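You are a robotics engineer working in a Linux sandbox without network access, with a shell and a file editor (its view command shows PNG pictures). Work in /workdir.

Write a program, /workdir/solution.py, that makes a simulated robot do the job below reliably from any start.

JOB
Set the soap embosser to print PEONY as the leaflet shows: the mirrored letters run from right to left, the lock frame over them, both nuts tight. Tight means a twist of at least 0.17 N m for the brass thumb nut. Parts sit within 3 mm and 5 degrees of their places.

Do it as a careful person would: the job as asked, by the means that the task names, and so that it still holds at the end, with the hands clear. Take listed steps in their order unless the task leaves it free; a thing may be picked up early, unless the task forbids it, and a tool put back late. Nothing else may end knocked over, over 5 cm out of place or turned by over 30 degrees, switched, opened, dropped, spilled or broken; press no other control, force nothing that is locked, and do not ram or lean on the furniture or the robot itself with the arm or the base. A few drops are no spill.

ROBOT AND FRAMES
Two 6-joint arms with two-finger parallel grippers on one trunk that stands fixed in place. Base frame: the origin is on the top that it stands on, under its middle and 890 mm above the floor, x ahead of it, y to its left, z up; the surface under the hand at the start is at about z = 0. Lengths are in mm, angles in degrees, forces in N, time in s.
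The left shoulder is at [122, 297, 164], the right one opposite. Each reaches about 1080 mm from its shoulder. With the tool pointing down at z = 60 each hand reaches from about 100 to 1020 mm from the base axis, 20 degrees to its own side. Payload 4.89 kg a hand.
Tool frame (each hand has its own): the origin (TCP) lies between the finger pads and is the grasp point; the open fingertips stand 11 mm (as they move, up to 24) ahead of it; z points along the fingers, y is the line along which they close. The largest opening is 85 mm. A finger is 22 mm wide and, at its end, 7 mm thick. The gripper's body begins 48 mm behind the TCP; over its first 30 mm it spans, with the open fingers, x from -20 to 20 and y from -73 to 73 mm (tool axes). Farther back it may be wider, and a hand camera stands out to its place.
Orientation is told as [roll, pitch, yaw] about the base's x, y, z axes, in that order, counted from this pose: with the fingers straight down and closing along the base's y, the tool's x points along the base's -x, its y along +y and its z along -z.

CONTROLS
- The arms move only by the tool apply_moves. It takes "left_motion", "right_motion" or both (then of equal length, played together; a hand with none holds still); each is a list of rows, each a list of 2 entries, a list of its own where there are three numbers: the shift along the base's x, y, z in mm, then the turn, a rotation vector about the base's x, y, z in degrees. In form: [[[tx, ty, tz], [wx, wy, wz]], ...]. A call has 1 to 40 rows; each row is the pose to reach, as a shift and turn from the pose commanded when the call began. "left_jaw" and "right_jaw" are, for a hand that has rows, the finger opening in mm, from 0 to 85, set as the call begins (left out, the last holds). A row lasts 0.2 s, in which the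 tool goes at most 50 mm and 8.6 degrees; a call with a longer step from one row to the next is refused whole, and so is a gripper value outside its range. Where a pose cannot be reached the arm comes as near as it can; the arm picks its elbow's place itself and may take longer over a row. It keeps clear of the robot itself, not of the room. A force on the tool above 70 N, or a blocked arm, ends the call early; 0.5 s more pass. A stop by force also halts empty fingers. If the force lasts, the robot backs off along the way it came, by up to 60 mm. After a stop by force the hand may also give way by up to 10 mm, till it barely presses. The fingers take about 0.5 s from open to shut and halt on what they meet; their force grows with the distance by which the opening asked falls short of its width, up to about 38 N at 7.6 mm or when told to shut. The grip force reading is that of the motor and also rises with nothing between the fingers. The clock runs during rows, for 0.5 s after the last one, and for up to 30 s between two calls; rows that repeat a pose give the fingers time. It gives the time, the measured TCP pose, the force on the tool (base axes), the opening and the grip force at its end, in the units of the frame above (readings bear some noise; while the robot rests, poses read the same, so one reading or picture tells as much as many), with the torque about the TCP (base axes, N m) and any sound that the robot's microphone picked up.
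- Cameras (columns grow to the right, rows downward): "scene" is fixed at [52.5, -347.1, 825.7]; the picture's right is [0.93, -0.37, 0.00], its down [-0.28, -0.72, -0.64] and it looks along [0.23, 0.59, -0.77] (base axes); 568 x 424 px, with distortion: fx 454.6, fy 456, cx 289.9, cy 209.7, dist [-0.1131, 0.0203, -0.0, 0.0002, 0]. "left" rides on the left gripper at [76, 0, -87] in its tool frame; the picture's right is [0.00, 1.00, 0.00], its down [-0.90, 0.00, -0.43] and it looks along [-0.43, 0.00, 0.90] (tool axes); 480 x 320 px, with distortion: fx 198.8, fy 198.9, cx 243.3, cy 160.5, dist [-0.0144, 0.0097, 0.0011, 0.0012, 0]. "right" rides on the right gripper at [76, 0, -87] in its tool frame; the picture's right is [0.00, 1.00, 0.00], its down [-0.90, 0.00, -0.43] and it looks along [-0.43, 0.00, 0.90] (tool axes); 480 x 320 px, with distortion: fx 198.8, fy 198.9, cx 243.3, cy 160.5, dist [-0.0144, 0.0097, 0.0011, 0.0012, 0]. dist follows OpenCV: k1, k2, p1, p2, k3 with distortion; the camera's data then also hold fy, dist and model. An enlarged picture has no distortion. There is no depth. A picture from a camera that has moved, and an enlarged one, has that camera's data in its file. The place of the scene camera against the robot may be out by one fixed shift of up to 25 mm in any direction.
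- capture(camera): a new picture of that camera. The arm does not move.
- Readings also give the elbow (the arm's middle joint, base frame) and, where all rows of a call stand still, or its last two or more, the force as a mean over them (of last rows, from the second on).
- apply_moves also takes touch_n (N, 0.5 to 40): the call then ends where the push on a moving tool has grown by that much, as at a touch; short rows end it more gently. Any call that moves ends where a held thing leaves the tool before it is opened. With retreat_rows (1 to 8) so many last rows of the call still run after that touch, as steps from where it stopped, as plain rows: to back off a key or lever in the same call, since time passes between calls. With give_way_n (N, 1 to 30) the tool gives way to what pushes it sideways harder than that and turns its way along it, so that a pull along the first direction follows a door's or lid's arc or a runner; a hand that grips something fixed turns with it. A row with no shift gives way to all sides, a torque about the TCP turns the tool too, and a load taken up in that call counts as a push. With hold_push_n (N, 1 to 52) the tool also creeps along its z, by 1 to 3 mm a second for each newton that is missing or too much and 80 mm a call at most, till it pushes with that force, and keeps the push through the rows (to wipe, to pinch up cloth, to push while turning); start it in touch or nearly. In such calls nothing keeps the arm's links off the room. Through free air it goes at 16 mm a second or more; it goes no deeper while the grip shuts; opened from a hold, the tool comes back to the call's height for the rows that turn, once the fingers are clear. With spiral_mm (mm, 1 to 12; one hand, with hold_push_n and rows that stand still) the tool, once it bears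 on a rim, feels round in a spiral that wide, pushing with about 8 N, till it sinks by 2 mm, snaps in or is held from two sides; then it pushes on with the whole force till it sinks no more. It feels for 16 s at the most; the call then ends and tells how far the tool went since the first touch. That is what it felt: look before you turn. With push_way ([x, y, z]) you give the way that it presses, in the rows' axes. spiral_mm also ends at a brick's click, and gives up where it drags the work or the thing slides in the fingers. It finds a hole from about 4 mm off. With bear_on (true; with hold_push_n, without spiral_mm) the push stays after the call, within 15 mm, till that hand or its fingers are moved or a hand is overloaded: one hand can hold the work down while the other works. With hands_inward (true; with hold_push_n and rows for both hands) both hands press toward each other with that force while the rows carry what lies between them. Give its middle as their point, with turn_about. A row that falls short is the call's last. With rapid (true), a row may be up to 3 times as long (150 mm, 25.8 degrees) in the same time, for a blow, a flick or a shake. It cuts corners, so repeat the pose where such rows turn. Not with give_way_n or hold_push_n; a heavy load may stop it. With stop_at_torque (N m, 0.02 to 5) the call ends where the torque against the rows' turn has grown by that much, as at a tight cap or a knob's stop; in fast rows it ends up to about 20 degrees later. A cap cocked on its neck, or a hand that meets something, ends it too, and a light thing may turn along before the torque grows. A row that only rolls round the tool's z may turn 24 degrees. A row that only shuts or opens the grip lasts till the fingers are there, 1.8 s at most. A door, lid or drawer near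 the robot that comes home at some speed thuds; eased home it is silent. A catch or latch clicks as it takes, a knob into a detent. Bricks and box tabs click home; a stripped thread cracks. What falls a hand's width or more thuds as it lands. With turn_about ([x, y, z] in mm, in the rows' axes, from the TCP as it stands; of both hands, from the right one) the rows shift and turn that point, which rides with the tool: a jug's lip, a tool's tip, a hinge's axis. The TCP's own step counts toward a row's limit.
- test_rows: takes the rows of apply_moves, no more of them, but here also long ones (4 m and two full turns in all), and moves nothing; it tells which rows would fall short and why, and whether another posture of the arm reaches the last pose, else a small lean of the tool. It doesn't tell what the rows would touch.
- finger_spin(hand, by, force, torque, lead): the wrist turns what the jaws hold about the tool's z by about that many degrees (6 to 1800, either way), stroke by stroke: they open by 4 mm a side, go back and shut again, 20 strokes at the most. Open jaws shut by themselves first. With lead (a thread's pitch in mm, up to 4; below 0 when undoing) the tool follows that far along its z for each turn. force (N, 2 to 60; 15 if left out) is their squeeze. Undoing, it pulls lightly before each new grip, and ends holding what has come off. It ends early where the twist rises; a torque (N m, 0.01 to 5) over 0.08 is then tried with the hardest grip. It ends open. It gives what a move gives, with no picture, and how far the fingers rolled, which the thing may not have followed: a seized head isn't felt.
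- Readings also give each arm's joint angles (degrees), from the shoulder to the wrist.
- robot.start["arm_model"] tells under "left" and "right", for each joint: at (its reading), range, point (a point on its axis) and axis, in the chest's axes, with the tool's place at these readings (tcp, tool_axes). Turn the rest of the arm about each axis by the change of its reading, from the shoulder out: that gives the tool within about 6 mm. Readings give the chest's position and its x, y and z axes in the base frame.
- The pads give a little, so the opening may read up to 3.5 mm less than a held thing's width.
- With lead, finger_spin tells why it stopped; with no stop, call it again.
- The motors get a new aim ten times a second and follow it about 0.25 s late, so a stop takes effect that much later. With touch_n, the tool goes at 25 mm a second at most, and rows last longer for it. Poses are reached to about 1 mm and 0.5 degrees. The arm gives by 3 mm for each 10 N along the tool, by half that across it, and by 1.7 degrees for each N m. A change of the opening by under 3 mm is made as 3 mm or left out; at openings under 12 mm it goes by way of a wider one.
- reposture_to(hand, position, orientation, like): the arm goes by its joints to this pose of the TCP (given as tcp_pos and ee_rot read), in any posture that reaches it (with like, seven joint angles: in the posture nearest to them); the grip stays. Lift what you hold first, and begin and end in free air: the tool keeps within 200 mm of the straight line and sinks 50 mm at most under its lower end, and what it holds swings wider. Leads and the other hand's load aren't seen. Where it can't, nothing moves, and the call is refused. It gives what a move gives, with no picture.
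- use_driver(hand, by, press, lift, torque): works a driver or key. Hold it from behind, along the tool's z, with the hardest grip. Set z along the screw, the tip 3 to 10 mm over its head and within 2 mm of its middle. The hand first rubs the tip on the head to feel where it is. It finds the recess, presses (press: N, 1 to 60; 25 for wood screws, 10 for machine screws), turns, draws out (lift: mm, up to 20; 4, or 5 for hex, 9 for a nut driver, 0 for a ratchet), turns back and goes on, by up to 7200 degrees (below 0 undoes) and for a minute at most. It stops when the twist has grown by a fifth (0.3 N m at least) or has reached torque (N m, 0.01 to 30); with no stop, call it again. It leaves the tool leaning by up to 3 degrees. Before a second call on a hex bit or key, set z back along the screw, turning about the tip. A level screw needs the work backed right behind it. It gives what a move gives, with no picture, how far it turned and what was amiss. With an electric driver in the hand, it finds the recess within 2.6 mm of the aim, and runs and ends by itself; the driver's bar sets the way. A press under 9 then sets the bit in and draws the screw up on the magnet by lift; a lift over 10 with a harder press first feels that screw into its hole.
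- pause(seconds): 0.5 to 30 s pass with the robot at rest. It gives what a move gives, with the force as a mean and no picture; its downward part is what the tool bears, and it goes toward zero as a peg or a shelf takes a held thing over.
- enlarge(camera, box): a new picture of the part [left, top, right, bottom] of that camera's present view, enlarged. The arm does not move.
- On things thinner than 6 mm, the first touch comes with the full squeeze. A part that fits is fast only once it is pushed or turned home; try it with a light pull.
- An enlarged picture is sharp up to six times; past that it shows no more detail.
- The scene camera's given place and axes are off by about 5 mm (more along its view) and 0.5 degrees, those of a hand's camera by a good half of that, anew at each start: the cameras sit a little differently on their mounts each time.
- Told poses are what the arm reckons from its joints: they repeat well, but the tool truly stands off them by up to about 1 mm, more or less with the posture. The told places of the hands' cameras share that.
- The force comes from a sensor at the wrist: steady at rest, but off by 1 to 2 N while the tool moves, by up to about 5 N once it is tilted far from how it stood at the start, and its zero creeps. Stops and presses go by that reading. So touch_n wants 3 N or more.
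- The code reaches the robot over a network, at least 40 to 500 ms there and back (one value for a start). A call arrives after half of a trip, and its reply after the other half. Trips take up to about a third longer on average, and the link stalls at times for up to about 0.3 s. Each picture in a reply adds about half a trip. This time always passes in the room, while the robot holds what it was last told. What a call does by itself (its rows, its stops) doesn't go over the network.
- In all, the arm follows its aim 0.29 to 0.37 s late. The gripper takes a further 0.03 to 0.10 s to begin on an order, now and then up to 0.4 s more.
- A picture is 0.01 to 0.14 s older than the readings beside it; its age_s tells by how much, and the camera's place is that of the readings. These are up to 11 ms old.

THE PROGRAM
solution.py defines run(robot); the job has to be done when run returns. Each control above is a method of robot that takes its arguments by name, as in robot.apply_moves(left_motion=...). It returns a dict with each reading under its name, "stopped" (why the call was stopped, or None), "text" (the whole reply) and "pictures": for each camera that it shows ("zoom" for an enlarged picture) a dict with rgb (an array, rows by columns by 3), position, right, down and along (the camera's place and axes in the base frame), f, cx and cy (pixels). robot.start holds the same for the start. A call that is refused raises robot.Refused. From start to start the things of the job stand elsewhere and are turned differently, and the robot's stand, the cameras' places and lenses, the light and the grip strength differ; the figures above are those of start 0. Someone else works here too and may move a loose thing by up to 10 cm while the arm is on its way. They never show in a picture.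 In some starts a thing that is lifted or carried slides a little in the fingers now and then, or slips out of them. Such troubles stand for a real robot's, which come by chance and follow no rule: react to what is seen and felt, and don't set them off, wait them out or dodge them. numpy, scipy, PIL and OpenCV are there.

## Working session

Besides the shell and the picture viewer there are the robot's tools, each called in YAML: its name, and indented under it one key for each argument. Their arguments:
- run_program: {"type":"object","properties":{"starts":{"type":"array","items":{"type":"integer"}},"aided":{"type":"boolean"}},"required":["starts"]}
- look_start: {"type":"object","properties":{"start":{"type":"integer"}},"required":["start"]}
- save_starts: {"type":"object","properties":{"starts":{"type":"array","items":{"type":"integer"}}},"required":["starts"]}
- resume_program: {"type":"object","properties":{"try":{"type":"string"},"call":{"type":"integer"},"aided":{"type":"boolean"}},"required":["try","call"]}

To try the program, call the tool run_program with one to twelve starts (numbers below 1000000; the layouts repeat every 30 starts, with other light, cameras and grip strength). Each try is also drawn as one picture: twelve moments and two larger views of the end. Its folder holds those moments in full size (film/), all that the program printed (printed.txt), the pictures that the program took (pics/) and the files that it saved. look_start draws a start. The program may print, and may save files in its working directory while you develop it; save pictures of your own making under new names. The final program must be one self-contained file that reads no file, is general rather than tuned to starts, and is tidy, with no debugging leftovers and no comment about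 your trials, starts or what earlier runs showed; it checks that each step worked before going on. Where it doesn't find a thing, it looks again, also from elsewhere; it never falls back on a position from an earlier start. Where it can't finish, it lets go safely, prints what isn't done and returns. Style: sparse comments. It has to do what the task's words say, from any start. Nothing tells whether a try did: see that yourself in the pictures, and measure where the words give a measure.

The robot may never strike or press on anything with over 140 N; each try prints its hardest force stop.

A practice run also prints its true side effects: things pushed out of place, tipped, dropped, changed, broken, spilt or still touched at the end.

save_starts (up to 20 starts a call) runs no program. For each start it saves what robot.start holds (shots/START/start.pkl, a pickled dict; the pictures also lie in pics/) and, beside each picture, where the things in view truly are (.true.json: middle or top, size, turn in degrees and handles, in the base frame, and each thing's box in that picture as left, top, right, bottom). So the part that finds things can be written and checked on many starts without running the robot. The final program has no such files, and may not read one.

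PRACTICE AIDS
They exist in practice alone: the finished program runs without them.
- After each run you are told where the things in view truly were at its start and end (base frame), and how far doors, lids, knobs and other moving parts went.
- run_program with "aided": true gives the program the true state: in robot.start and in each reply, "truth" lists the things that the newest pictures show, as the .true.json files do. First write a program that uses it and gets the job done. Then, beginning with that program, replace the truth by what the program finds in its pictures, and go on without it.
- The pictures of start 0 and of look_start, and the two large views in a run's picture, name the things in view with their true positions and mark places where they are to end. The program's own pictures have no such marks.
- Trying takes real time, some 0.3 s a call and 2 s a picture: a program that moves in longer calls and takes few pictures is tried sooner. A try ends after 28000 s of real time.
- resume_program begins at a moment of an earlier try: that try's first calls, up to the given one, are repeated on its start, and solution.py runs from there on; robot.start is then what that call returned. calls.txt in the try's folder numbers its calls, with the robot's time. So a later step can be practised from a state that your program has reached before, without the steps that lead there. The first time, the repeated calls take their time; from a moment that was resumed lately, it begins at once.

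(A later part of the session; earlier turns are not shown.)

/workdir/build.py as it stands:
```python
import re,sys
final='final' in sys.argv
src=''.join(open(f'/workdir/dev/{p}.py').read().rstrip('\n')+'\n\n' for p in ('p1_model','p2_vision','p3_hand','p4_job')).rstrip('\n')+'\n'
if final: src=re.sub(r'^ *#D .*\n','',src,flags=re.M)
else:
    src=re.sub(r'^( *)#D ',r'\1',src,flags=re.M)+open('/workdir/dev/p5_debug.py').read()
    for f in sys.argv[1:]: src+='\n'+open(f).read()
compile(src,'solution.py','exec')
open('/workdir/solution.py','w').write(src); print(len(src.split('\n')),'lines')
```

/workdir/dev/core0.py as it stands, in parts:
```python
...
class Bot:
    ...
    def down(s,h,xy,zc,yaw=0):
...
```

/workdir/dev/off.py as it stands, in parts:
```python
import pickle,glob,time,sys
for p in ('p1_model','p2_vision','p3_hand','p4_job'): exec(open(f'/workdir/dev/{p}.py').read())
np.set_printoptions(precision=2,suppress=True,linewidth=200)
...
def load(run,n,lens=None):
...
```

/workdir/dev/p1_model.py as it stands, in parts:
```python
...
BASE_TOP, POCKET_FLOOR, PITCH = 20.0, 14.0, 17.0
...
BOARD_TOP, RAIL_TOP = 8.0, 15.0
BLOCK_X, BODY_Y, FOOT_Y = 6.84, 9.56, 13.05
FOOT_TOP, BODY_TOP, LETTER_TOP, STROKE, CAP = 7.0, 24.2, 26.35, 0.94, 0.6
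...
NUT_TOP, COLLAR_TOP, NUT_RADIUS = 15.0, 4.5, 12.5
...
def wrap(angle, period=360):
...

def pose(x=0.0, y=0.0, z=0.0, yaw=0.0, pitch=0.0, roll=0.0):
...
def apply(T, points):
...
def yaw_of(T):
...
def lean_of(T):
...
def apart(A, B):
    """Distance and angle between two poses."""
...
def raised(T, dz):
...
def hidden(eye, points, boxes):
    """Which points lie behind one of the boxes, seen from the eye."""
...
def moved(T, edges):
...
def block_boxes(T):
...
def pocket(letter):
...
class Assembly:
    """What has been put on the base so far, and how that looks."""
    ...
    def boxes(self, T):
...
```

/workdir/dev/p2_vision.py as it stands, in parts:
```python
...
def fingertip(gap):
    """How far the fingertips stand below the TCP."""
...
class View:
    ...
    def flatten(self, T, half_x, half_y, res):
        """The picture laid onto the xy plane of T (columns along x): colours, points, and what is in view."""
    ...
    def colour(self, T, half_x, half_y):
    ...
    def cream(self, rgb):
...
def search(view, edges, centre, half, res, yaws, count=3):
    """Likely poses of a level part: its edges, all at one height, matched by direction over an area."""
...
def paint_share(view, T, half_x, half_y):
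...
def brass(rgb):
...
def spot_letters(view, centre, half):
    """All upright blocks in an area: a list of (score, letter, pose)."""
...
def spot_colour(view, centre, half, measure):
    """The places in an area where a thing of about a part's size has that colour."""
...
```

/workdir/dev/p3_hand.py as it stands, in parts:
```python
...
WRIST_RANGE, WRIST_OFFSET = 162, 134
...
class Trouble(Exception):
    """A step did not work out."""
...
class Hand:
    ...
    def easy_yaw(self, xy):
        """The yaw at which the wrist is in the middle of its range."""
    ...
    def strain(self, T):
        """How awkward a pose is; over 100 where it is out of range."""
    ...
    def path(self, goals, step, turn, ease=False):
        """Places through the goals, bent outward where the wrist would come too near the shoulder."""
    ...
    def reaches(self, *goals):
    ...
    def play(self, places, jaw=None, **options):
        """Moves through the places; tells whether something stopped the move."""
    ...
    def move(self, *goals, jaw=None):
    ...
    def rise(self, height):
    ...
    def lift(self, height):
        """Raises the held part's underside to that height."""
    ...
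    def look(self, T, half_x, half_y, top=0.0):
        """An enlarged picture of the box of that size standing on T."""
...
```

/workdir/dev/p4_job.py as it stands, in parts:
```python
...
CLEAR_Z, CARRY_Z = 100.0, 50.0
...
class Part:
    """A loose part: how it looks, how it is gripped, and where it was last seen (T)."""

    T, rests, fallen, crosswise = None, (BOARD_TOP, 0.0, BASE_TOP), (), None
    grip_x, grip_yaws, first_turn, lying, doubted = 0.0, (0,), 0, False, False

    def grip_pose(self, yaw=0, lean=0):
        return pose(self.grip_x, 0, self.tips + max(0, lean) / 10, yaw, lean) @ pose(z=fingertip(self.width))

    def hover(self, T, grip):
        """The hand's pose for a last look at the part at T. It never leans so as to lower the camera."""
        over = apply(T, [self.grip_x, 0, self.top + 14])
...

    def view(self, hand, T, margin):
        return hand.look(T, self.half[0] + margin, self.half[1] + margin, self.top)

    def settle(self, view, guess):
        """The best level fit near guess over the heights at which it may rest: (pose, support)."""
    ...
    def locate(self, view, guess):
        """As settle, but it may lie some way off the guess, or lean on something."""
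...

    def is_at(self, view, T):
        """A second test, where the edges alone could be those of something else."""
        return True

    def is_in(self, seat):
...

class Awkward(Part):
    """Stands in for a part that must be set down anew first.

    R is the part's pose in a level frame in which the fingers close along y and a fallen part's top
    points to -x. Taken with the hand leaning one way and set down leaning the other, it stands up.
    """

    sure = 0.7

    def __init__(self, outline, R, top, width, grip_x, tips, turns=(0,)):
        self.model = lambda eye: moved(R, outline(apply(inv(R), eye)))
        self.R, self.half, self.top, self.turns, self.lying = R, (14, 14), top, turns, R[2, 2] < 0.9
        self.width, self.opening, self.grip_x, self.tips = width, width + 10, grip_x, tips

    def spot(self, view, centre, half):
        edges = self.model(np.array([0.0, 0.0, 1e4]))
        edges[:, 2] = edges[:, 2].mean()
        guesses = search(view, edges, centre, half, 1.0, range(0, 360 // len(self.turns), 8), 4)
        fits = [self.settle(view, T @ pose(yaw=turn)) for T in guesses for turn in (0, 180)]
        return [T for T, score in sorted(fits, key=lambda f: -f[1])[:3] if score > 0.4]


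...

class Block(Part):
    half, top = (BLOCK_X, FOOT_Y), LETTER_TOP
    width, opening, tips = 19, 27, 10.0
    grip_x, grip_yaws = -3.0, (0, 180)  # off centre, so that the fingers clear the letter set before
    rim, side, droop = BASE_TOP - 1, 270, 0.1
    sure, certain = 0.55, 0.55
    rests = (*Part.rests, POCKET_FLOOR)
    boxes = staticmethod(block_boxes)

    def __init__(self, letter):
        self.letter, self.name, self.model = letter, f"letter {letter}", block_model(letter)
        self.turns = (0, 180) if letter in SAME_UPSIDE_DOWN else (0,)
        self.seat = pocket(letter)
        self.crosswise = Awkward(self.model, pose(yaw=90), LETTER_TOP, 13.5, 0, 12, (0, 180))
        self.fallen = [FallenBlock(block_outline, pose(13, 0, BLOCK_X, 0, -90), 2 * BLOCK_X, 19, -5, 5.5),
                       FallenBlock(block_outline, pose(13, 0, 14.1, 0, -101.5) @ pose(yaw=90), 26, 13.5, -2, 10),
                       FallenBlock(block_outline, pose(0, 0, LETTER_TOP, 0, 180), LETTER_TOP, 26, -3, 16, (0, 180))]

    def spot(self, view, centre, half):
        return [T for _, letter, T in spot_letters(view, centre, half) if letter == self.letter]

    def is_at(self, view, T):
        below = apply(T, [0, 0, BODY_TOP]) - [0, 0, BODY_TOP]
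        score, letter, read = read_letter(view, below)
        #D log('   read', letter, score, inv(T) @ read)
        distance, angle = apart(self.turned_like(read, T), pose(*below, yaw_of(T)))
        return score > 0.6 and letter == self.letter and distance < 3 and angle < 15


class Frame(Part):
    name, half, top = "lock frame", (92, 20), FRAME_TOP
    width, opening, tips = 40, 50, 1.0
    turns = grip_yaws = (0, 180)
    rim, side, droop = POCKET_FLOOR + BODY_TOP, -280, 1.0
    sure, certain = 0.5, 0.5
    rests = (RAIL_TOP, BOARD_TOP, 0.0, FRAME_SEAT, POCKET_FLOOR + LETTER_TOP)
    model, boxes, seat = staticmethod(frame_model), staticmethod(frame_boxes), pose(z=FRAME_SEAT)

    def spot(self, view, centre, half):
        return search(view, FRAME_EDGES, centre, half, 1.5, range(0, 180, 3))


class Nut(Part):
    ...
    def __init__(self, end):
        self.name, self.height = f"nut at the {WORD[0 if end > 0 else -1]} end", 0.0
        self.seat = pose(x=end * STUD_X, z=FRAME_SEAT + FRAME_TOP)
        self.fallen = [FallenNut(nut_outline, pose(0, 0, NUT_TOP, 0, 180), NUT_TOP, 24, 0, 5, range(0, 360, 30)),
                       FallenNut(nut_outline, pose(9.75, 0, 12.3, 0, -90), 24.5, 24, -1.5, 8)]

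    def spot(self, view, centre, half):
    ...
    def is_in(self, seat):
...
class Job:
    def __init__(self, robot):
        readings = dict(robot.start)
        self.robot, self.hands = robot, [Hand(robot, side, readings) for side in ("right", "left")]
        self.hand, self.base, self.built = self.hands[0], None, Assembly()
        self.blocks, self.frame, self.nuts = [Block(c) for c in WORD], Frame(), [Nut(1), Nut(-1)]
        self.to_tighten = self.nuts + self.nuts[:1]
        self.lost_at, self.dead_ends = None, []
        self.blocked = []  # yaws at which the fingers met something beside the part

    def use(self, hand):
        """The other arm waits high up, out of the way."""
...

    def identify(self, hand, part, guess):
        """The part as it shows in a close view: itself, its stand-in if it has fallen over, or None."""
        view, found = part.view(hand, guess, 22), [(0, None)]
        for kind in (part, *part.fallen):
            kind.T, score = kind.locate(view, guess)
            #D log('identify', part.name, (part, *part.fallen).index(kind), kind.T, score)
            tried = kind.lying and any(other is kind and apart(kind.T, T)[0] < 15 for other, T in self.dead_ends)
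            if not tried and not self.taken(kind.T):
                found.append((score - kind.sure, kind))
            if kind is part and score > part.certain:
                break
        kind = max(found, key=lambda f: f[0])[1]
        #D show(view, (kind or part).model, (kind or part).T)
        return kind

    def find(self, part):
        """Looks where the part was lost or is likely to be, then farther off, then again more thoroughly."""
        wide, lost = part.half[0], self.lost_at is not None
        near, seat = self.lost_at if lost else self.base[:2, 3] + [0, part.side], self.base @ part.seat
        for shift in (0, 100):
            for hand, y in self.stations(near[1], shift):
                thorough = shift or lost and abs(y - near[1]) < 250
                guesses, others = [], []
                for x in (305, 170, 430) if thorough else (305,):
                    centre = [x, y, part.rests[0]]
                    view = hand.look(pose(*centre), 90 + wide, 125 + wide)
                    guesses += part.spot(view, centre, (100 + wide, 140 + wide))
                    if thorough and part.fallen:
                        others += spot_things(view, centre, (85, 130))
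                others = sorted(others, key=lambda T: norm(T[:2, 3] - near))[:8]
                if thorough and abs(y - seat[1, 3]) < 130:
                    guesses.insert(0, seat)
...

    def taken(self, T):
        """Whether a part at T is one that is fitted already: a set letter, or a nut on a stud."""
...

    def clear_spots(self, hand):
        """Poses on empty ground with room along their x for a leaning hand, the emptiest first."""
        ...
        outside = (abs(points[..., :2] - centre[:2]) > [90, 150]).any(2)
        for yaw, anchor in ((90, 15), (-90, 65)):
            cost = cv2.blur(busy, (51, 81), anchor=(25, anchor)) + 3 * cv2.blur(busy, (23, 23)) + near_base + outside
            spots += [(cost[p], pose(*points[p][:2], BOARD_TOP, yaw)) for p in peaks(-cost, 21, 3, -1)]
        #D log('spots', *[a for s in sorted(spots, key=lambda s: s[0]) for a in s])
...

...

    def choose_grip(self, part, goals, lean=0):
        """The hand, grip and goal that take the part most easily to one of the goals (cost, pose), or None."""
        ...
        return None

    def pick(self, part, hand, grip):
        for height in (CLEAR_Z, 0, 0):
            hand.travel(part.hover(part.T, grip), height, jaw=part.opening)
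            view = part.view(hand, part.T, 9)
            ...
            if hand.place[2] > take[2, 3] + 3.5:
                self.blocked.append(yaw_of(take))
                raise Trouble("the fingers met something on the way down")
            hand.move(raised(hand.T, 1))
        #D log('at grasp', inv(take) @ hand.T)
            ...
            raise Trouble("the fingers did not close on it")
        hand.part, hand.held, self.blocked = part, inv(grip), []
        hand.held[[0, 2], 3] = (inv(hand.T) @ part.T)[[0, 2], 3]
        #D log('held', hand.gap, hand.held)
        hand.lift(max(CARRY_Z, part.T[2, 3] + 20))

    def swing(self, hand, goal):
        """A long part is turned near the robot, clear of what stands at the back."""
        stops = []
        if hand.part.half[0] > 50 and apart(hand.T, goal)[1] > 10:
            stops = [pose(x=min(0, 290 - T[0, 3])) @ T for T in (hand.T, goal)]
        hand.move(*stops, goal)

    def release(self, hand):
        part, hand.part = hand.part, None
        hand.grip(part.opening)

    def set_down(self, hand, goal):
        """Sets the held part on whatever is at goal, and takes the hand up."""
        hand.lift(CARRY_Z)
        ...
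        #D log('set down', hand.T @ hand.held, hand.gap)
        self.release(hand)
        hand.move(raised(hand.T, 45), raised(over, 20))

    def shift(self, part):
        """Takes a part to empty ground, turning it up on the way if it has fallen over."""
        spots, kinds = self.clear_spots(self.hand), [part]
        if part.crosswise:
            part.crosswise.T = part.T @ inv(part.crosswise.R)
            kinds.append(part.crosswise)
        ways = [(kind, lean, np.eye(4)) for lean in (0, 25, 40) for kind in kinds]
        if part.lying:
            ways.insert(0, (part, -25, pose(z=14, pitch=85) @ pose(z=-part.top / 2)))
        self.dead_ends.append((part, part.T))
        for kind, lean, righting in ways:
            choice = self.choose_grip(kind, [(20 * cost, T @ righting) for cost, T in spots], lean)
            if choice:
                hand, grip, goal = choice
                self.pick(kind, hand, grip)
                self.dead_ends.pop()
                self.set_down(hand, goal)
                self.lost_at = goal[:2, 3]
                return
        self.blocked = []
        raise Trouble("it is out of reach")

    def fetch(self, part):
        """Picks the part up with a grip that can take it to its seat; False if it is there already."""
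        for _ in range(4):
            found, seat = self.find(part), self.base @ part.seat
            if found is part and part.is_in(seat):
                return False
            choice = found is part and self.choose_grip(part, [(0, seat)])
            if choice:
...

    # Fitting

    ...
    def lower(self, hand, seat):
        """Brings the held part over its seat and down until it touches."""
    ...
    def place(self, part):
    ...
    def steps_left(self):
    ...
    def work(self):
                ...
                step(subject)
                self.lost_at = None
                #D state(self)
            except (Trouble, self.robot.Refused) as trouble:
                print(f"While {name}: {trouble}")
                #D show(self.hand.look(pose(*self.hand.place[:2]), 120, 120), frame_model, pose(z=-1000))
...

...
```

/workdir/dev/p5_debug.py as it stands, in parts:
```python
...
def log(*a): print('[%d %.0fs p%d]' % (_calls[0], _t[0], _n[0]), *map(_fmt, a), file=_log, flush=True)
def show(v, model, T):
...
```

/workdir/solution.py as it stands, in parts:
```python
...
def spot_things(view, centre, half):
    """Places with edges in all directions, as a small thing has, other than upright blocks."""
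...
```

View /workdir/pics/m.png

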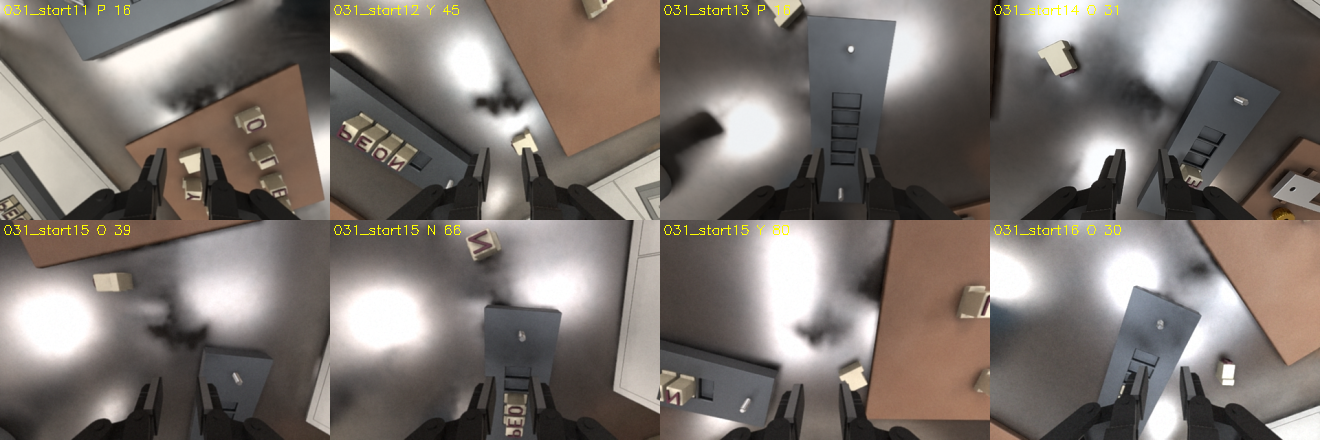

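```bash
cd /workdir; python - <<'E'
def sub(f,a,b,n=1):
    s=open(f).read(); assert s.count(a)==n,(f,a,s.count(a)); open(f,'w').write(s.replace(a,b))
def between(f,a,b,new):
    s=open(f).read(); i=s.index(a); j=s.index(b,i); open(f,'w').write(s[:i]+new+s[j:])
p1,p2,p3,p4=[f'/workdir/dev/{p}.py' for p in ('p1_model','p2_vision','p3_hand','p4_job')]
between(p4,'    T, rests, fallen, crosswise = ','    def view(self, hand, T, margin):','''    T, rests, fallen, length = None, (BOARD_TOP, 0.0, BASE_TOP), (), None
    grip_x, grip_yaws, aside, asides = 0.0, (0, 180), 0, (0,)
    first_turn, lying, doubted = 0, False, False

    def variant(self, **changes):
        other = copy(self)
        vars(other).update(changes)
        return other

    def holds(self):
        """Its grips, each as a cost and a variant of the part: as usual, off centre, and across its length."""
        kinds = [self]
        if self.length:
            kinds.append(self.variant(width=self.length, opening=self.length + 10, grip_x=0, grip_yaws=(90, 270)))
        return [(i + abs(a) ** 0.5 / 2, kind.variant(aside=a)) for i, kind in enumerate(kinds) for a in self.asides]

    def fitting_holds(self):
        return self.holds()

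    def grip_pose(self, yaw=0, lean=0):
        tips = pose(self.grip_x, 0, self.tips + max(0, lean) / 10, yaw) @ pose(self.aside, pitch=lean)
        return tips @ pose(z=fingertip(self.width))

    def hover(self, T, grip):
        """The hand's pose for a last look at the part at T. It never leans so as to lower the camera."""
        over = pose(*apply(T, [self.grip_x, 0, self.top + 14]), yaw_of(T) + yaw_of(grip))
        return over @ pose(self.aside, pitch=max(0, lean_of(grip))) @ pose(z=fingertip(self.width))

''')
between(p4,'class Awkward(Part):','class Block(Part):','''class Fallen(Part):
    """Stands in for a part that has fallen over.

    R is the part's pose in a level frame in which the fingers close along y and the part's top points
    to -x or down. Taken with the hand leaning one way and set down leaning the other, it turns up.
    """

    half, lying = (14, 14), True

    def __init__(self, R, size, grip_x, tips, turns=(0,)):
        self.R, self.grip_x, self.tips, self.turns = R, grip_x, tips, turns
        self.length, self.width, self.top = size
        self.opening = self.width + 10

    def model(self, eye):
        return moved(self.R, self.outline(apply(inv(self.R), eye)))


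class FallenBlock(Fallen):
    """A block on its side or its head: plain cream on top, and with paint at the letter's end only."""

    sure, asides, outline = 0.7, (0, 7, -7), staticmethod(block_outline)

    def spot(self, view, centre, half):
        edges = self.model(np.array([0.0, 0.0, 1e4]))
        edges[:, 2] = edges[:, 2].mean()
        guesses = search(view, edges, centre, half, 1.0, range(0, 360 // len(self.turns), 8), 4)
        fits = [self.settle(view, T @ pose(yaw=turn)) for T in guesses for turn in (0, 180)]
        return [T for T, score in sorted(fits, key=lambda f: -f[1])[:3] if score > 0.4]

    def is_at(self, view, T):
        face, block = raised(T, self.top), T @ self.R
        letter_end = apply(inv(block), view.eye)[2] > LETTER_TOP / 2
        end = block @ pose(z=(BODY_TOP + LETTER_TOP) / 2 if letter_end else -1)
        return (view.cream(view.colour(face, 4, 4)) > 0.3 and paint_share(view, face, 5.5, 5.5) < 0.03
                and (paint_share(view, end, 5.5, 8) > 0.1) == letter_end)


class FallenNut(Fallen):
    """A nut on its side or its head. The knurl misleads a search by edges, so its colour is used."""

    sure, outline = 0.6, staticmethod(nut_outline)

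    def spot(self, view, centre, half):
        blobs = spot_colour(view, centre, half, brass)[:2]
        return [T @ pose(yaw=yaw) for T in blobs for yaw in range(0, 360 // len(self.turns), 20)]

    def is_at(self, view, T):
        return brass(view.flatten(raised(T, self.top / 2), 6, 6, 1.0)[0]).mean() > 0.4


''')
sub(p4,'''    width, opening, tips = 19, 27, 10.0
    grip_x, grip_yaws = -3.0, (0, 180)  # off centre, so that the fingers clear the letter set before
''','''    length, width, opening, tips = 13.5, 19, 27, 10.0
    grip_x, asides = -3.0, (0, 7, -7)
''')
between(p4,'        self.crosswise = Awkward(','    def spot(self, view, centre, half):\n        return [T for _, letter','''        self.fallen = [FallenBlock(pose(13, 0, BLOCK_X, 0, -90), (26, 19, 2 * BLOCK_X), -5, 5.5),
                       FallenBlock(pose(13, 0, 14.1, 0, -101.5) @ pose(yaw=90), (27, 13.5, 26), -2, 10),
                       FallenBlock(pose(0, 0, LETTER_TOP, 0, 180), (13.5, 26, LETTER_TOP), -3, 16, (0, 180))]

    def fitting_holds(self):
        """Only this grip, a little off centre, keeps the fingers clear of the letter set before."""
        return [(0, self)]

    def spot_by_colour(self, view, centre, half):
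        return spot_colour(view, centre, half, view.cream)

''')
sub(p4,'''    turns = grip_yaws = (0, 180)
''','''    turns, asides = (0, 180), (0, 15, -15, 35, -35)
''')
sub(p4,'''        self.fallen = [FallenNut(nut_outline, pose(0, 0, NUT_TOP, 0, 180), NUT_TOP, 24, 0, 5, range(0, 360, 30)),
                       FallenNut(nut_outline, pose(9.75, 0, 12.3, 0, -90), 24.5, 24, -1.5, 8)]
''','''        self.fallen = [FallenNut(pose(0, 0, NUT_TOP, 0, 180), (None, 24, NUT_TOP), 0, 5, range(0, 180, 30)),
                       FallenNut(pose(9.75, 0, 12.3, 0, -90), (NUT_TOP, 24, 24.5), -1.5, 8)]

    def spot_by_colour(self, view, centre, half):
        return spot_colour(view, centre, half, brass)
'''.replace('range(0, 180, 30)','range(0, 360, 30)'))
sub(p4,'''    def is_at(self, view, T):
        """A second test,''','''    def spot_by_colour(self, view, centre, half):
        return []

    def is_at(self, view, T):
        """A second test,''')
sub(p4,'''        self.lost_at, self.dead_ends = None, []
        self.blocked = []  # yaws at which the fingers met something beside the part
''','''        self.lost_at = None
        self.dead_ends = []  # fallen parts that were seen but could not be taken
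        self.blocked = []  # grips at which the hand met something beside the part
''')
between(p4,'    def identify(self, hand, part, guess):','    def find(self, part):','''    def identify(self, hand, part, guess):
        """The part as it shows in a close view: itself, its stand-in if it has fallen over, or None."""
        view, found = part.view(hand, guess, 22), [(0, None)]
        for kind in (part, *part.fallen):
            kind.T, score = kind.locate(view, guess)
            #D log('identify', part.name, (part, *part.fallen).index(kind), kind.T, score, 'vetoed' * bool(score > kind.sure and self.ruled_out(view, kind)))
            if score > kind.sure and not self.ruled_out(view, kind):
                found.append((score - kind.sure, kind))
            if kind is part and score > part.certain:
                break
        kind = max(found, key=lambda f: f[0])[1]
        #D show(view, (kind or part).model, (kind or part).T)
        return kind

    def ruled_out(self, view, kind):
        """Whether this is a part fitted already, a dead end, or an upright block that only seems to lie."""
        seats = [nut.seat for nut in self.built.nuts] + [pocket(c) for c in self.built.letters]
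        if any(norm((self.base @ seat - kind.T)[:2, 3]) < 6 for seat in seats):
            return True
        if not kind.lying:
            return False
        if any(other is kind and apart(kind.T, T)[0] < 15 for other, T in self.dead_ends):
            return True
        fits = [Block(letter).settle(view, T) for _, letter, T in spot_letters(view, kind.T[:3, 3], (30, 30))]
        others = self.built.boxes(self.base) + [b for T, score in fits if score > 0.7 for b in block_boxes(T)]
        return hidden(view.eye, apply(kind.T, [[0, 0, kind.top / 4]]), others)[0]

''')
sub(p4,'''                    if thorough and part.fallen:
                        others += spot_things(view, centre, (85, 130))
                others = sorted(others, key=lambda T: norm(T[:2, 3] - near))[:8]
''','''                    if thorough:
                        others += part.spot_by_colour(view, centre, (72, 130))
                others = sorted(others, key=lambda T: norm(T[:2, 3] - near))[:12]
''')
between(p4,'    def taken(self, T):','    def clear_spots(self, hand):','')
sub(p4,'''        for yaw, anchor in ((90, 15), (-90, 65)):
            cost = cv2.blur(busy, (51, 81), anchor=(25, anchor)) + 3 * cv2.blur(busy, (23, 23)) + near_base + outside
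''','''        things = np.clip(cv2.blur(busy, (13, 13)) / 0.4, 0, 1) ** 2
        for yaw, anchor in ((90, 10), (-90, 60)):
            cost = cv2.dilate(things, np.ones((71, 41)), anchor=(20, anchor)) / 3
            cost += 3 * cv2.blur(busy, (23, 23)) + near_base + outside
''')
between(p4,'    def choose_grip(self, part, goals, lean=0):','    def pick(self, part, hand, grip):','''    def hindrance(self, take):
        """The cost of a grip that is like one at which the hand met something."""
        near = [apart(take, other) for other in self.blocked]
        return sum(100 if d < 4 and a < 20 else 3 * (d < 12) * np.cos(np.radians(a)) ** 2 for d, a in near)

    def choose_grip(self, part, ways):
        """The easiest of the ways (cost, variant, lean, goal) within reach: variant, hand, grip and goal."""
        options, refused = [], []
        for (cost, kind, lean, goal), hand, turn in product(ways, self.hands, part.turns):
            for yaw in kind.grip_yaws:
                T, grip = part.T @ pose(yaw=turn), kind.grip_pose(yaw, lean)
                take, put = T @ grip, goal @ grip
                total = cost + hand.strain(take) + hand.strain(put) + self.hindrance(take)
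                total += 1.5 * (hand is not self.hand) + 0.3 * (grip[0, 0] < 0)
                room = WRIST_RANGE + wrap(yaw_of(put) - hand.easy_yaw(put[:2, 3]))
                if total < 100 and room > kind.first_turn:
                    options.append((total, kind, hand, T, grip, goal))
        for cost, kind, hand, T, grip, goal in sorted(options, key=lambda o: o[0]):
            take, put = T @ grip, goal @ grip
            alike = [apart(take, A)[1] < 20 and apart(put, B)[1] < 20 for other, A, B in refused if other is hand]
            if any(alike) or len(alike) > 15:
                continue
            margin = pose(-4, 0, -5) @ take
            if self.use(hand).reaches(kind.hover(T, grip), take, margin, raised(take, 50), raised(put, 40), put):
                #D log('grip', hand.side, cost, take, put, kind.width, kind.aside)
                kind.T = T
                return kind, hand, grip, goal
            #D log('refused', hand.side, cost, take, put)
            refused.append((hand, take, put))
        return None

''')
sub(p4,'''    def pick(self, part, hand, grip):
''','''    def pick(self, part, hand, grip):
        """Takes and lifts the part; False if the hand meets something on the way down."""
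''')
sub(p4,'''                self.blocked.append(yaw_of(take))
                raise Trouble("the fingers met something on the way down")
''','''                #D log('BLOCKED', hand.place[2] - take[2, 3])
                self.blocked.append(take)
                hand.rise(CLEAR_Z - 20)
                return False
''')
sub(p4,'''        hand.part, hand.held, self.blocked = part, inv(grip), []
''','''        hand.part, hand.held, self.blocked, self.dead_ends = part, inv(grip), [], []
''')
sub(p4,'''        hand.lift(max(CARRY_Z, part.T[2, 3] + 20))
''','''        hand.lift(max(CARRY_Z, part.T[2, 3] + 20))
        return True

    def take(self, part, ways):
        """Picks the part up in the easiest of the ways that works; returns that way's goal, or None."""
        for _ in range(8):
            choice = self.choose_grip(part, ways)
            if choice is None:
                break
            kind, hand, grip, goal = choice
            if self.pick(kind, hand, grip):
                return goal
            part.T = kind.T
        return None
''')
sub(p4,'''        self.release(hand)
        hand.move(raised(hand.T, 45), raised(over, 20))
''','''        if hand.place[2] > put[2, 3] + 5 and goal is not hand.part.T:
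            raise Trouble("there was no room to set it down")
        self.release(hand)
        hand.move(raised(hand.T, 45), raised(over, 20))
''')
between(p4,'    def shift(self, part):','    # Fitting','''    def shift(self, part):
        """Takes a part to empty ground, turning it up on the way if it has fallen over."""
        spots = self.clear_spots(self.hand)
        ways = [(20 * crowd + 4 + cost + lean / 8, kind, lean, T)
                for (crowd, T), (cost, kind), lean in product(spots, part.holds(), (0, 25, 40))]
        if part.lying:
            righting = pose(z=14, pitch=85) @ pose(z=-part.top / 2)
            ways += [(20 * crowd, part.variant(grip_yaws=(0,)), -25, T @ righting) for crowd, T in spots]
        self.dead_ends.append((part, part.T))
        goal = self.take(part, ways)
        if goal is None:
            self.blocked = []
            raise Trouble("the fingers cannot get at it")
        self.set_down(self.hand, goal)
        self.lost_at = goal[:2, 3]

    def fetch(self, part):
        """Picks the part up with a grip that can take it to its seat; False if it is there already."""
        for _ in range(5):
            found, seat = self.find(part), self.base @ part.seat
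            if found is part:
                if part.is_in(seat):
                    return False
                if self.take(part, [(cost, kind, 0, seat) for cost, kind in part.fitting_holds()]) is not None:
                    return True
            self.shift(found)
        raise Trouble("it could not be brought into a good position")

''')
E
cat > dev/t16.py <<'E'
exec(open('/workdir/dev/off.py').read())
import re,ast
def job(run,letters):
    j=Job.__new__(Job); j.built=Assembly(); j.built.letters=list(letters); j.dead_ends=[]
    L=[l for l in open(glob.glob(f'/workdir/runs/{run}')[0]+'/log.txt') if 'STATE' in l]
    j.base=pose(*ast.literal_eval(L[-1].split('STATE ')[1])['base']); return j
for run,n,letter,done,ok in [('036_start5',32,'P','',0),('036_start5',76,'P','',1),('036_start5',109,'P','',1),('036_start15',72,'N','PEO',0),('036_start15',79,'N','PEO',0),('036_start15',80,'N','PEO',0),('036_start15',139,'N','PEO',0),('036_start15',38,'O','PE',1),('036_start15',120,'N','PEO',1),
   ('036_start8',35,'O','PE',0),('036_start8',61,'O','PE',1),('036_start8',70,'O','PE',1),('036_start29',23,'P','',1),('034_start56',79,'Y','PEON',1),('036_start19',225,'E','P',1)]:
    v=load(run,n); j=job(run,done); part=Block(letter); guess=v.p['asked'][0]; out=[]; t=time.time()
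    for i,k in enumerate((part,*part.fallen)):
        k.T,s=k.locate(v,guess)
        if s>k.sure: out.append((i,k.T[:3,3].round().tolist(),round(s,2),'veto' if j.ruled_out(v,k) else 'OK'))
    print(run,n,'true' if ok else 'false',out,round(time.time()-t,1))
E
python dev/t16.py
```

```text
036_start5 32 false [(1, [364.0, 311.0, 8.0], np.float64(0.71), 'veto'), (3, [358.0, 308.0, 8.0], np.float64(0.93), 'veto')] 6.2Traceback (most recent call last):
  File "/workdir/dev/t16.py", line 12, in <module>
    if s>k.sure: out.append((i,k.T[:3,3].round().tolist(),round(s,2),'veto' if j.ruled_out(v,k) else 'OK'))
                                                                               ~~~~~~~~~~~^^^^^
  File "<string>", line 321, in ruled_out
  File "<string>", line 146, in __init__
  File "<string>", line 256, in pocket
ValueError: substring not found
```

```bash
cd /workdir; sed -i 's/        self.seat = pocket(letter)$/        self.seat = pocket(letter) if letter in WORD else None/' dev/p4_job.py; python dev/t16.py | sed 's/np.float64//g'
```

```text
036_start5 32 false [(1, [364.0, 311.0, 8.0], (0.71), 'veto'), (3, [358.0, 308.0, 8.0], (0.93), 'veto')] 6.1
036_start5 76 true [(1, [317.0, 304.0, 8.0], (0.88), 'OK')] 3.4
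036_start5 109 true [(1, [344.0, 457.0, 0.0], (0.85), 'OK')] 3.7
036_start15 72 false [(1, [347.0, -19.0, 8.0], (0.76), 'veto')] 6.0
036_start15 79 false [(1, [345.0, -13.0, -0.0], (0.76), 'veto'), (2, [345.0, -12.0, 20.0], (0.89), 'veto'), (3, [342.0, -27.0, 8.0], (0.73), 'veto')] 3.5
036_start15 80 false [(2, [342.0, -7.0, 20.0], (0.83), 'veto'), (3, [342.0, -8.0, 0.0], (0.77), 'veto')] 4.3
036_start15 139 false [(3, [331.0, -38.0, -0.0], (0.75), 'veto')] 5.5
036_start15 38 true [(2, [277.0, 90.0, -0.0], (0.91), 'OK')] 3.4
036_start15 120 true [(2, [434.0, 140.0, -0.0], (0.86), 'OK')] 4.3
036_start8 35 false [(2, [298.0, 37.0, 0.0], (0.86), 'veto'), (3, [303.0, 39.0, 8.0], (0.85), 'veto')] 3.5
036_start8 61 true [(2, [263.0, 189.0, 20.0], (0.79), 'OK')] 2.3
036_start8 70 true [(1, [257.0, 176.0, 8.0], (0.88), 'OK')] 4.7
036_start29 23 true [(1, [394.0, 73.0, -0.0], (0.95), 'OK')] 2.4
034_start56 79 true [(1, [274.0, 323.0, 8.0], (0.89), 'OK')] 3.1
036_start19 225 true [(1, [217.0, 229.0, 8.0], (0.83), 'OK')] 2.6
```

```bash
cd /workdir; cat > dev/x_drop.py <<'E'
_carry=Job.carry; _dropped=set()
def _carry2(self, hand):
    part=hand.part
    rng=np.random.default_rng(int(abs(self.base[0,3])//3)+int(abs(self.base[1,3]))+7*len(_dropped))
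    if part.name not in _dropped:
        _dropped.add(part.name)
        seat=self.base@part.seat; goal=raised(seat,CARRY_Z-seat[2,3])@inv(hand.held)
        stops=[pose(x=min(0, 290 - T[0, 3])) @ T for T in (hand.T, goal)] if part.half[0]>50 else []
        places=hand.path([*stops,goal],42,7.5,True); k=int(rng.integers(0,len(places)))
        if k: hand.play(places[:k])
        log('DROP',part.name,k,len(places),inv(self.base)@hand.T@hand.held); at=hand.place[:2]
        hand.part=None; hand.play(places[k:k+2],jaw=part.opening); hand.rise(100); v=hand.look(pose(*hand.place[:2]),120,120)
        for t in v.rec['truth'] or []:
            if norm(np.array(t['centre'][:2])-at)<130 and part.name[:8].lower().replace('nut at t','nut') in t['name']: log('   TRUTH',t['name'],t['centre'],t.get('tilt'),t.get('foot_top_z'))
        raise Trouble('dropped on purpose')
    return _carry(self,hand)
Job.carry=_carry2
_steps=Job.steps_left; _skip=set()
Job.steps_left=lambda self:[s for s in _steps(self) if s[0] not in _skip and 'tighten' not in s[0]]
_work=Job.work
def _work2(self):
    while self.steps_left() and len(_skip)<2:
        _work(self)
        if self.steps_left(): log('GIVEN UP',self.steps_left()[0][0]); _skip.add(self.steps_left()[0][0])
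Job.work=_work2
E
python build.py dev/x_drop.py
```

```text
1507 lines
```

run_program:
  starts: [5,8,15,29,10,19]
  aided: true

```text
start 5: the program ran to its end; ended at 1728 s after 840 calls; force stops 0; side effects: none; picture: runs/039_start5/film.png
truly, at the start (base frame, mm): embosser base middle [311.0, 97.0, 18.0], turned -95.0 degrees; letter p block middle [351.0, 268.0, 21.0], turned -90.0 degrees; letter e block middle [268.0, 362.0, 21.0], turned -92.0 degrees; letter o block middle [271.0, 266.0, 21.0], turned -90.0 degrees; letter n block middle [328.0, 411.0, 21.0], turned -142.0 degrees; letter y block middle [360.0, 312.0, 21.0], turned -10.0 degrees; lock frame middle [355.0, -199.0, 19.0], turned -95.0 degrees; brass thumb nut middle [262.0, -231.0, 16.0], turned -95.0 degrees; soap loaf middle [579.0, -111.0, 49.0], turned 14.0 degrees; soap loaf middle [608.0, -204.0, 49.0], turned 14.0 degrees; soap embosser leaflet middle [576.0, 226.0, 133.0], turned -95.0 degrees; lock frame board middle [315.0, -196.0, 8.0], turned -95.0 degrees; letter t block middle [348.0, 364.0, 21.0], turned -92.0 degrees; sponge middle [550.0, 780.0, 16.0]; letter board middle [309.0, 339.0, 4.0], turned -88.0 degrees
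truly, at the end (base frame, mm): embosser base middle [311.0, 96.0, 18.0], turned -95.0 degrees; letter p block middle [320.0, 221.0, 7.0], turned 36.0 degrees; letter e block middle [309.0, 80.0, 27.0], turned -96.0 degrees; letter o block middle [311.0, 96.0, 27.0], turned -96.0 degrees; letter n block middle [312.0, 113.0, 27.0], turned 85.0 degrees; letter y block middle [314.0, 131.0, 27.0], turned -95.0 degrees; lock frame middle [311.0, 96.0, 25.0], turned -96.0 degrees; brass thumb nut middle [303.0, 19.0, 42.0], turned 148.0 degrees; brass thumb nut middle [310.0, 63.0, 38.0], turned 35.0 degrees
While setting the letter P: dropped on purpose
While setting the letter P: it is not where it was
While setting the letter P: it was not found
While setting the letter P: it was not found
While setting the letter P: the fingers did not close on it
While setting the letter E: the fingers did not close on it
While setting the letter E: dropped on purpose
While setting the letter O: dropped on purpose
While setting the letter N: dropped on purpose
While setting the letter Y: dropped on purpose
While laying the lock frame: dropped on purpose
While starting the nut at the P end: dropped on purpose
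While starting the nut at the P end: it slipped out of the fingers
While starting the nut at the Y end: dropped on purpose
While starting the nut at the Y end: it was not found
While starting the nut at the Y end: it was not found
While starting the nut at the Y end: it was not found
The embosser is set to PEONY and both nuts are tight.

start 8: the program ran to its end; ended at 1850 s after 801 calls; force stops 0; side effects: none; picture: runs/039_start8/film.png
truly, at the start (base frame, mm): embosser base middle [295.0, 55.0, 18.0], turned 110.0 degrees; letter p block middle [349.0, 216.0, 21.0], turned -98.0 degrees; letter e block middle [314.0, 256.0, 21.0], turned -15.0 degrees; letter o block middle [249.0, 228.0, 21.0], turned 119.0 degrees; letter n block middle [297.0, 313.0, 21.0], turned 102.0 degrees; letter y block middle [354.0, 264.0, 21.0], turned -94.0 degrees; lock frame middle [357.0, -230.0, 19.0], turned -91.0 degrees; brass thumb nut middle [287.0, -177.0, 16.0], turned -122.0 degrees; brass thumb nut middle [276.0, -295.0, 16.0], turned -34.0 degrees; soap embosser leaflet middle [565.0, 150.0, 133.0], turned -90.0 degrees; soap loaf middle [579.0, -161.0, 49.0], turned 14.0 degrees; soap loaf middle [608.0, -254.0, 49.0], turned 14.0 degrees; letter t block middle [358.0, 311.0, 21.0], turned -100.0 degrees; letter board middle [316.0, 291.0, 4.0], turned -96.0 degrees; letter l block middle [274.0, 272.0, 21.0], turned -94.0 degrees; lock frame board middle [317.0, -230.0, 8.0], turned -91.0 degrees
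truly, at the end (base frame, mm): embosser base middle [295.0, 55.0, 18.0], turned 110.0 degrees; letter p block middle [306.0, 23.0, 27.0], turned -70.0 degrees; letter e block middle [191.0, 172.0, 13.0], turned 89.0 degrees; letter o block middle [295.0, 55.0, 27.0], turned 110.0 degrees; letter n block middle [243.0, 163.0, 7.0], turned 96.0 degrees; letter y block middle [358.0, 262.0, 21.0], turned -87.0 degrees; lock frame middle [357.0, -230.0, 19.0], turned -91.0 degrees; brass thumb nut middle [287.0, -177.0, 16.0], turned -122.0 degrees; brass thumb nut middle [276.0, -295.0, 16.0], turned -34.0 degrees
truly, parts that move: soap box flap turns from 0 (shut) to 135 (open) degrees: 135 at the start, 135 to 135 on the way, 135 at the end
While setting the letter P: dropped on purpose
While setting the letter E: dropped on purpose
While setting the letter E: it was not found
While setting the letter E: it was not found
While setting the letter E: it was not found
While setting the letter O: it slipped out of the fingers
While setting the letter N: dropped on purpose
While setting the letter N: it slipped out of the fingers
While setting the letter N: it is not where it was
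While setting the letter N: it is not where it was
While setting the letter N: it was not found
While setting the letter N: it is not where it was
While setting the letter N: it is not where it was
Not done: setting the letter Y; laying the lock frame; starting the nut at the P end; starting the nut at the Y end

start 15: the program ran to its end; ended at 1765 s after 1105 calls; force stops 0; side effects: none; picture: runs/039_start15/film.png
truly, at the start (base frame, mm): embosser base middle [345.0, -12.0, 18.0], turned -107.0 degrees; letter p block middle [302.0, 351.0, 21.0], turned -21.0 degrees; letter e block middle [258.0, 310.0, 21.0], turned -143.0 degrees; letter o block middle [265.0, 223.0, 21.0], turned -92.0 degrees; letter n block middle [362.0, 275.0, 21.0], turned -68.0 degrees; letter y block middle [307.0, 228.0, 21.0], turned 130.0 degrees; lock frame middle [355.0, -261.0, 19.0], turned -100.0 degrees; brass thumb nut middle [301.0, -216.0, 16.0], turned 100.0 degrees; brass thumb nut middle [276.0, -314.0, 16.0], turned 137.0 degrees; soap embosser leaflet middle [573.0, 165.0, 133.0], turned -94.0 degrees; soap loaf middle [608.0, -254.0, 49.0], turned 14.0 degrees; soap loaf middle [579.0, -161.0, 49.0], turned 14.0 degrees; letter t block middle [345.0, 319.0, 21.0], turned -94.0 degrees; scrap tub middle [650.0, -490.0, 40.0], turned -87.0 degrees; letter board middle [305.0, 295.0, 4.0], turned -90.0 degrees; lock frame board middle [315.0, -254.0, 8.0], turned -100.0 degrees
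truly, at the end (base frame, mm): embosser base middle [345.0, -12.0, 18.0], turned -107.0 degrees; letter p block middle [336.0, -44.0, 27.0], turned -106.0 degrees; letter e block middle [340.0, -28.0, 27.0], turned -107.0 degrees; letter o block middle [346.0, -11.0, 27.0], turned 73.0 degrees; letter n block middle [351.0, 5.0, 27.0], turned -107.0 degrees; letter y block middle [355.0, 21.0, 27.0], turned -106.0 degrees; lock frame middle [279.0, -196.0, 20.0], turned -104.0 degrees; brass thumb nut middle [297.0, -215.0, 18.0], turned 96.0 degrees; brass thumb nut middle [323.0, -86.0, 42.0], turned -6.0 degrees
truly, parts that move: soap box flap turns from 0 (shut) to 135 (open) degrees: 135 at the start, 135 to 135 on the way, 135 at the end
While setting the letter P: dropped on purpose
While setting the letter P: it is not where it was
While setting the letter E: dropped on purpose
While setting the letter O: dropped on purpose
While setting the letter N: dropped on purpose
While setting the letter Y: dropped on purpose
While setting the letter Y: it slipped out of the fingers
While laying the lock frame: dropped on purpose
While laying the lock frame: it was not found
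While laying the lock frame: it was not found
While laying the lock frame: it was not found
While starting the nut at the P end: dropped on purpose
While starting the nut at the Y end: it was not found
While starting the nut at the Y end: it was not found
While starting the nut at the Y end: it was not found
The embosser is set to PEONY and both nuts are tight.

start 29: the program ran to its end; ended at 1395 s after 907 calls; force stops 0; side effects: none; picture: runs/039_start29/film.png
truly, at the start (base frame, mm): embosser base middle [309.0, -48.0, 18.0], turned -127.0 degrees; letter p block middle [362.0, 122.0, 21.0], turned -14.0 degrees; letter e block middle [294.0, 213.0, 21.0], turned 43.0 degrees; letter o block middle [295.0, 124.0, 21.0], turned -29.0 degrees; letter n block middle [332.0, 272.0, 21.0], turned -83.0 degrees; letter y block middle [339.0, 177.0, 21.0], turned -84.0 degrees; lock frame middle [352.0, -350.0, 19.0], turned -91.0 degrees; brass thumb nut middle [263.0, -308.0, 16.0], turned -91.0 degrees; brass thumb nut middle [261.0, -388.0, 16.0], turned -91.0 degrees; soap embosser leaflet middle [556.0, 49.0, 133.0], turned -90.0 degrees; soap loaf middle [579.0, -261.0, 49.0], turned 14.0 degrees; letter t block middle [336.0, 224.0, 21.0], turned -90.0 degrees; soap loaf middle [608.0, -354.0, 49.0], turned 14.0 degrees; letter board middle [298.0, 198.0, 4.0], turned -86.0 degrees; letter l block middle [259.0, 171.0, 21.0], turned -84.0 degrees; lock frame board middle [312.0, -349.0, 8.0], turned -91.0 degrees
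truly, at the end (base frame, mm): embosser base middle [309.0, -48.0, 18.0], turned -127.0 degrees; letter p block middle [288.0, -74.0, 27.0], turned -127.0 degrees; letter e block middle [298.0, -61.0, 27.0], turned -127.0 degrees; letter o block middle [308.0, -47.0, 27.0], turned -127.0 degrees; letter n block middle [319.0, -34.0, 27.0], turned -127.0 degrees; letter y block middle [329.0, -20.0, 27.0], turned -127.0 degrees; lock frame middle [282.0, -110.0, 24.0], turned 13.0 degrees; brass thumb nut middle [247.0, -143.0, 8.0], turned 41.0 degrees; brass thumb nut middle [261.0, -388.0, 16.0], turned -91.0 degrees
truly, parts that move: soap box flap turns from 0 (shut) to 135 (open) degrees: 135 at the start, 135 to 135 on the way, 135 at the end
While setting the letter P: dropped on purpose
While setting the letter E: dropped on purpose
While setting the letter O: dropped on purpose
While setting the letter N: dropped on purpose
While setting the letter Y: dropped on purpose
While laying the lock frame: dropped on purpose
While laying the lock frame: it was not found
While laying the lock frame: it was not found
While laying the lock frame: it was not found
While starting the nut at the P end: dropped on purpose
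While starting the nut at the P end: it is not where it was
While starting the nut at the P end: it is not where it was
While starting the nut at the P end: it is not where it was
While starting the nut at the P end: it is not where it was
While starting the nut at the P end: it is not where it was
While starting the nut at the P end: it is not where it was
While starting the nut at the P end: it is not where it was
While starting the nut at the P end: it is not where it was
Not done: starting the nut at the Y end

start 10: the program ran to its end; ended at 2032 s after 942 calls; force stops 0; side effects: none; picture: runs/039_start10/film.png
truly, at the start (base frame, mm): embosser base middle [263.0, 21.0, 18.0], turned -127.0 degrees; letter p block middle [308.0, 228.0, 21.0], turned 25.0 degrees; letter e block middle [297.0, 267.0, 21.0], turned -97.0 degrees; letter o block middle [250.0, 219.0, 21.0], turned -93.0 degrees; letter n block middle [300.0, 341.0, 21.0], turned -4.0 degrees; letter y block middle [346.0, 273.0, 21.0], turned -56.0 degrees; lock frame middle [346.0, -267.0, 19.0], turned -90.0 degrees; brass thumb nut middle [256.0, -226.0, 16.0], turned -90.0 degrees; brass thumb nut middle [256.0, -287.0, 16.0], turned 119.0 degrees; soap loaf middle [608.0, -254.0, 49.0], turned 14.0 degrees; soap loaf middle [579.0, -161.0, 49.0], turned 14.0 degrees; soap embosser leaflet middle [567.0, 168.0, 133.0], turned -84.0 degrees; scrap tub middle [650.0, -490.0, 40.0], turned -87.0 degrees; soap crumb middle [631.0, -465.0, 6.0], turned 70.0 degrees; soap crumb middle [620.0, -495.0, 6.0], turned 150.0 degrees; soap box flap middle [554.0, -648.0, 117.0], turned to 135.0 degrees (shut 0.0, open 135.0)
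truly, at the end (base frame, mm): embosser base middle [263.0, 22.0, 18.0], turned -126.0 degrees; letter p block middle [243.0, -6.0, 27.0], turned -126.0 degrees; letter e block middle [253.0, 7.0, 27.0], turned -126.0 degrees; letter o block middle [263.0, 22.0, 27.0], turned -127.0 degrees; letter n block middle [273.0, 35.0, 27.0], turned 53.0 degrees; letter y block middle [315.0, 181.0, 12.0], turned -91.0 degrees; lock frame middle [263.0, 21.0, 25.0], turned -127.0 degrees; brass thumb nut middle [217.0, -41.0, 42.0], turned 167.0 degrees; brass thumb nut middle [309.0, 84.0, 42.0], turned 168.0 degrees
truly, parts that move: soap box flap turns from 0 (shut) to 135 (open) degrees: 135 at the start, 135 to 135 on the way, 135 at the end
While setting the letter P: dropped on purpose
While setting the letter P: it was not found
While setting the letter P: it was not found
While setting the letter E: dropped on purpose
While setting the letter O: dropped on purpose
While setting the letter N: dropped on purpose
While setting the letter Y: dropped on purpose
While setting the letter Y: it is not where it was
While setting the letter Y: it was not found
While setting the letter Y: it is not where it was
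While setting the letter Y: it was not found
While laying the lock frame: dropped on purpose
While starting the nut at the P end: dropped on purpose
While starting the nut at the Y end: dropped on purpose
The embosser is set to PEONY and both nuts are tight.

start 19: the program ran to its end; ended at 2483 s after 1232 calls; force stops 0; side effects: none; picture: runs/039_start19/film.png
truly, at the start (base frame, mm): embosser base middle [288.0, -79.0, 18.0], turned -156.0 degrees; letter p block middle [303.0, 142.0, 21.0], turned -169.0 degrees; letter e block middle [341.0, 249.0, 21.0], turned -170.0 degrees; letter o block middle [354.0, 129.0, 21.0], turned -99.0 degrees; letter n block middle [307.0, 217.0, 21.0], turned -21.0 degrees; letter y block middle [348.0, 162.0, 21.0], turned -87.0 degrees; lock frame middle [353.0, -352.0, 19.0], turned -94.0 degrees; brass thumb nut middle [263.0, -279.0, 16.0], turned -82.0 degrees; brass thumb nut middle [271.0, -412.0, 16.0], turned 83.0 degrees; soap embosser leaflet middle [583.0, 51.0, 133.0], turned -99.0 degrees; soap loaf middle [608.0, -354.0, 49.0], turned 14.0 degrees; soap loaf middle [579.0, -261.0, 49.0], turned 14.0 degrees; letter t block middle [348.0, 210.0, 21.0], turned -93.0 degrees; scrap tub middle [650.0, -590.0, 40.0], turned -87.0 degrees; soap box flap middle [555.0, -748.0, 117.0], turned to 135.0 degrees (shut 0.0, open 135.0); letter board middle [308.0, 186.0, 4.0], turned -89.0 degrees
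truly, at the end (base frame, mm): embosser base middle [288.0, -79.0, 18.0], turned -156.0 degrees; letter p block middle [257.0, -93.0, 27.0], turned -156.0 degrees; letter e block middle [273.0, -86.0, 27.0], turned -156.0 degrees; letter o block middle [289.0, -79.0, 27.0], turned -156.0 degrees; letter n block middle [304.0, -72.0, 27.0], turned 24.0 degrees; letter y block middle [319.0, -66.0, 27.0], turned -156.0 degrees; lock frame middle [301.0, -331.0, 19.0], turned -88.0 degrees; brass thumb nut middle [217.0, -110.0, 42.0], turned -160.0 degrees; brass thumb nut middle [273.0, -412.0, 17.0], turned 83.0 degrees
truly, parts that move: soap box flap turns from 0 (shut) to 135 (open) degrees: 135 at the start, 135 to 135 on the way, 135 at the end
While setting the letter P: dropped on purpose
While setting the letter E: dropped on purpose
While setting the letter E: it is not where it was
While setting the letter E: it was not found
While setting the letter E: it was not found
While setting the letter O: it slipped out of the fingers
While setting the letter N: dropped on purpose
While setting the letter Y: dropped on purpose
While laying the lock frame: dropped on purpose
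While laying the lock frame: it is not where it was
While laying the lock frame: it is not where it was
While laying the lock frame: it is not where it was
While laying the lock frame: it is not where it was
While laying the lock frame: it is not where it was
While laying the lock frame: it is not where it was
While laying the lock frame: it is not where it was
While laying the lock frame: it is not where it was
While starting the nut at the P end: dropped on purpose
While starting the nut at the P end: it slipped out of the fingers
While starting the nut at the Y end: it was not found
While starting the nut at the Y end: it was not found
While starting the nut at the Y end: it was not found
The embosser is set to PEONY and both nuts are tight.
```

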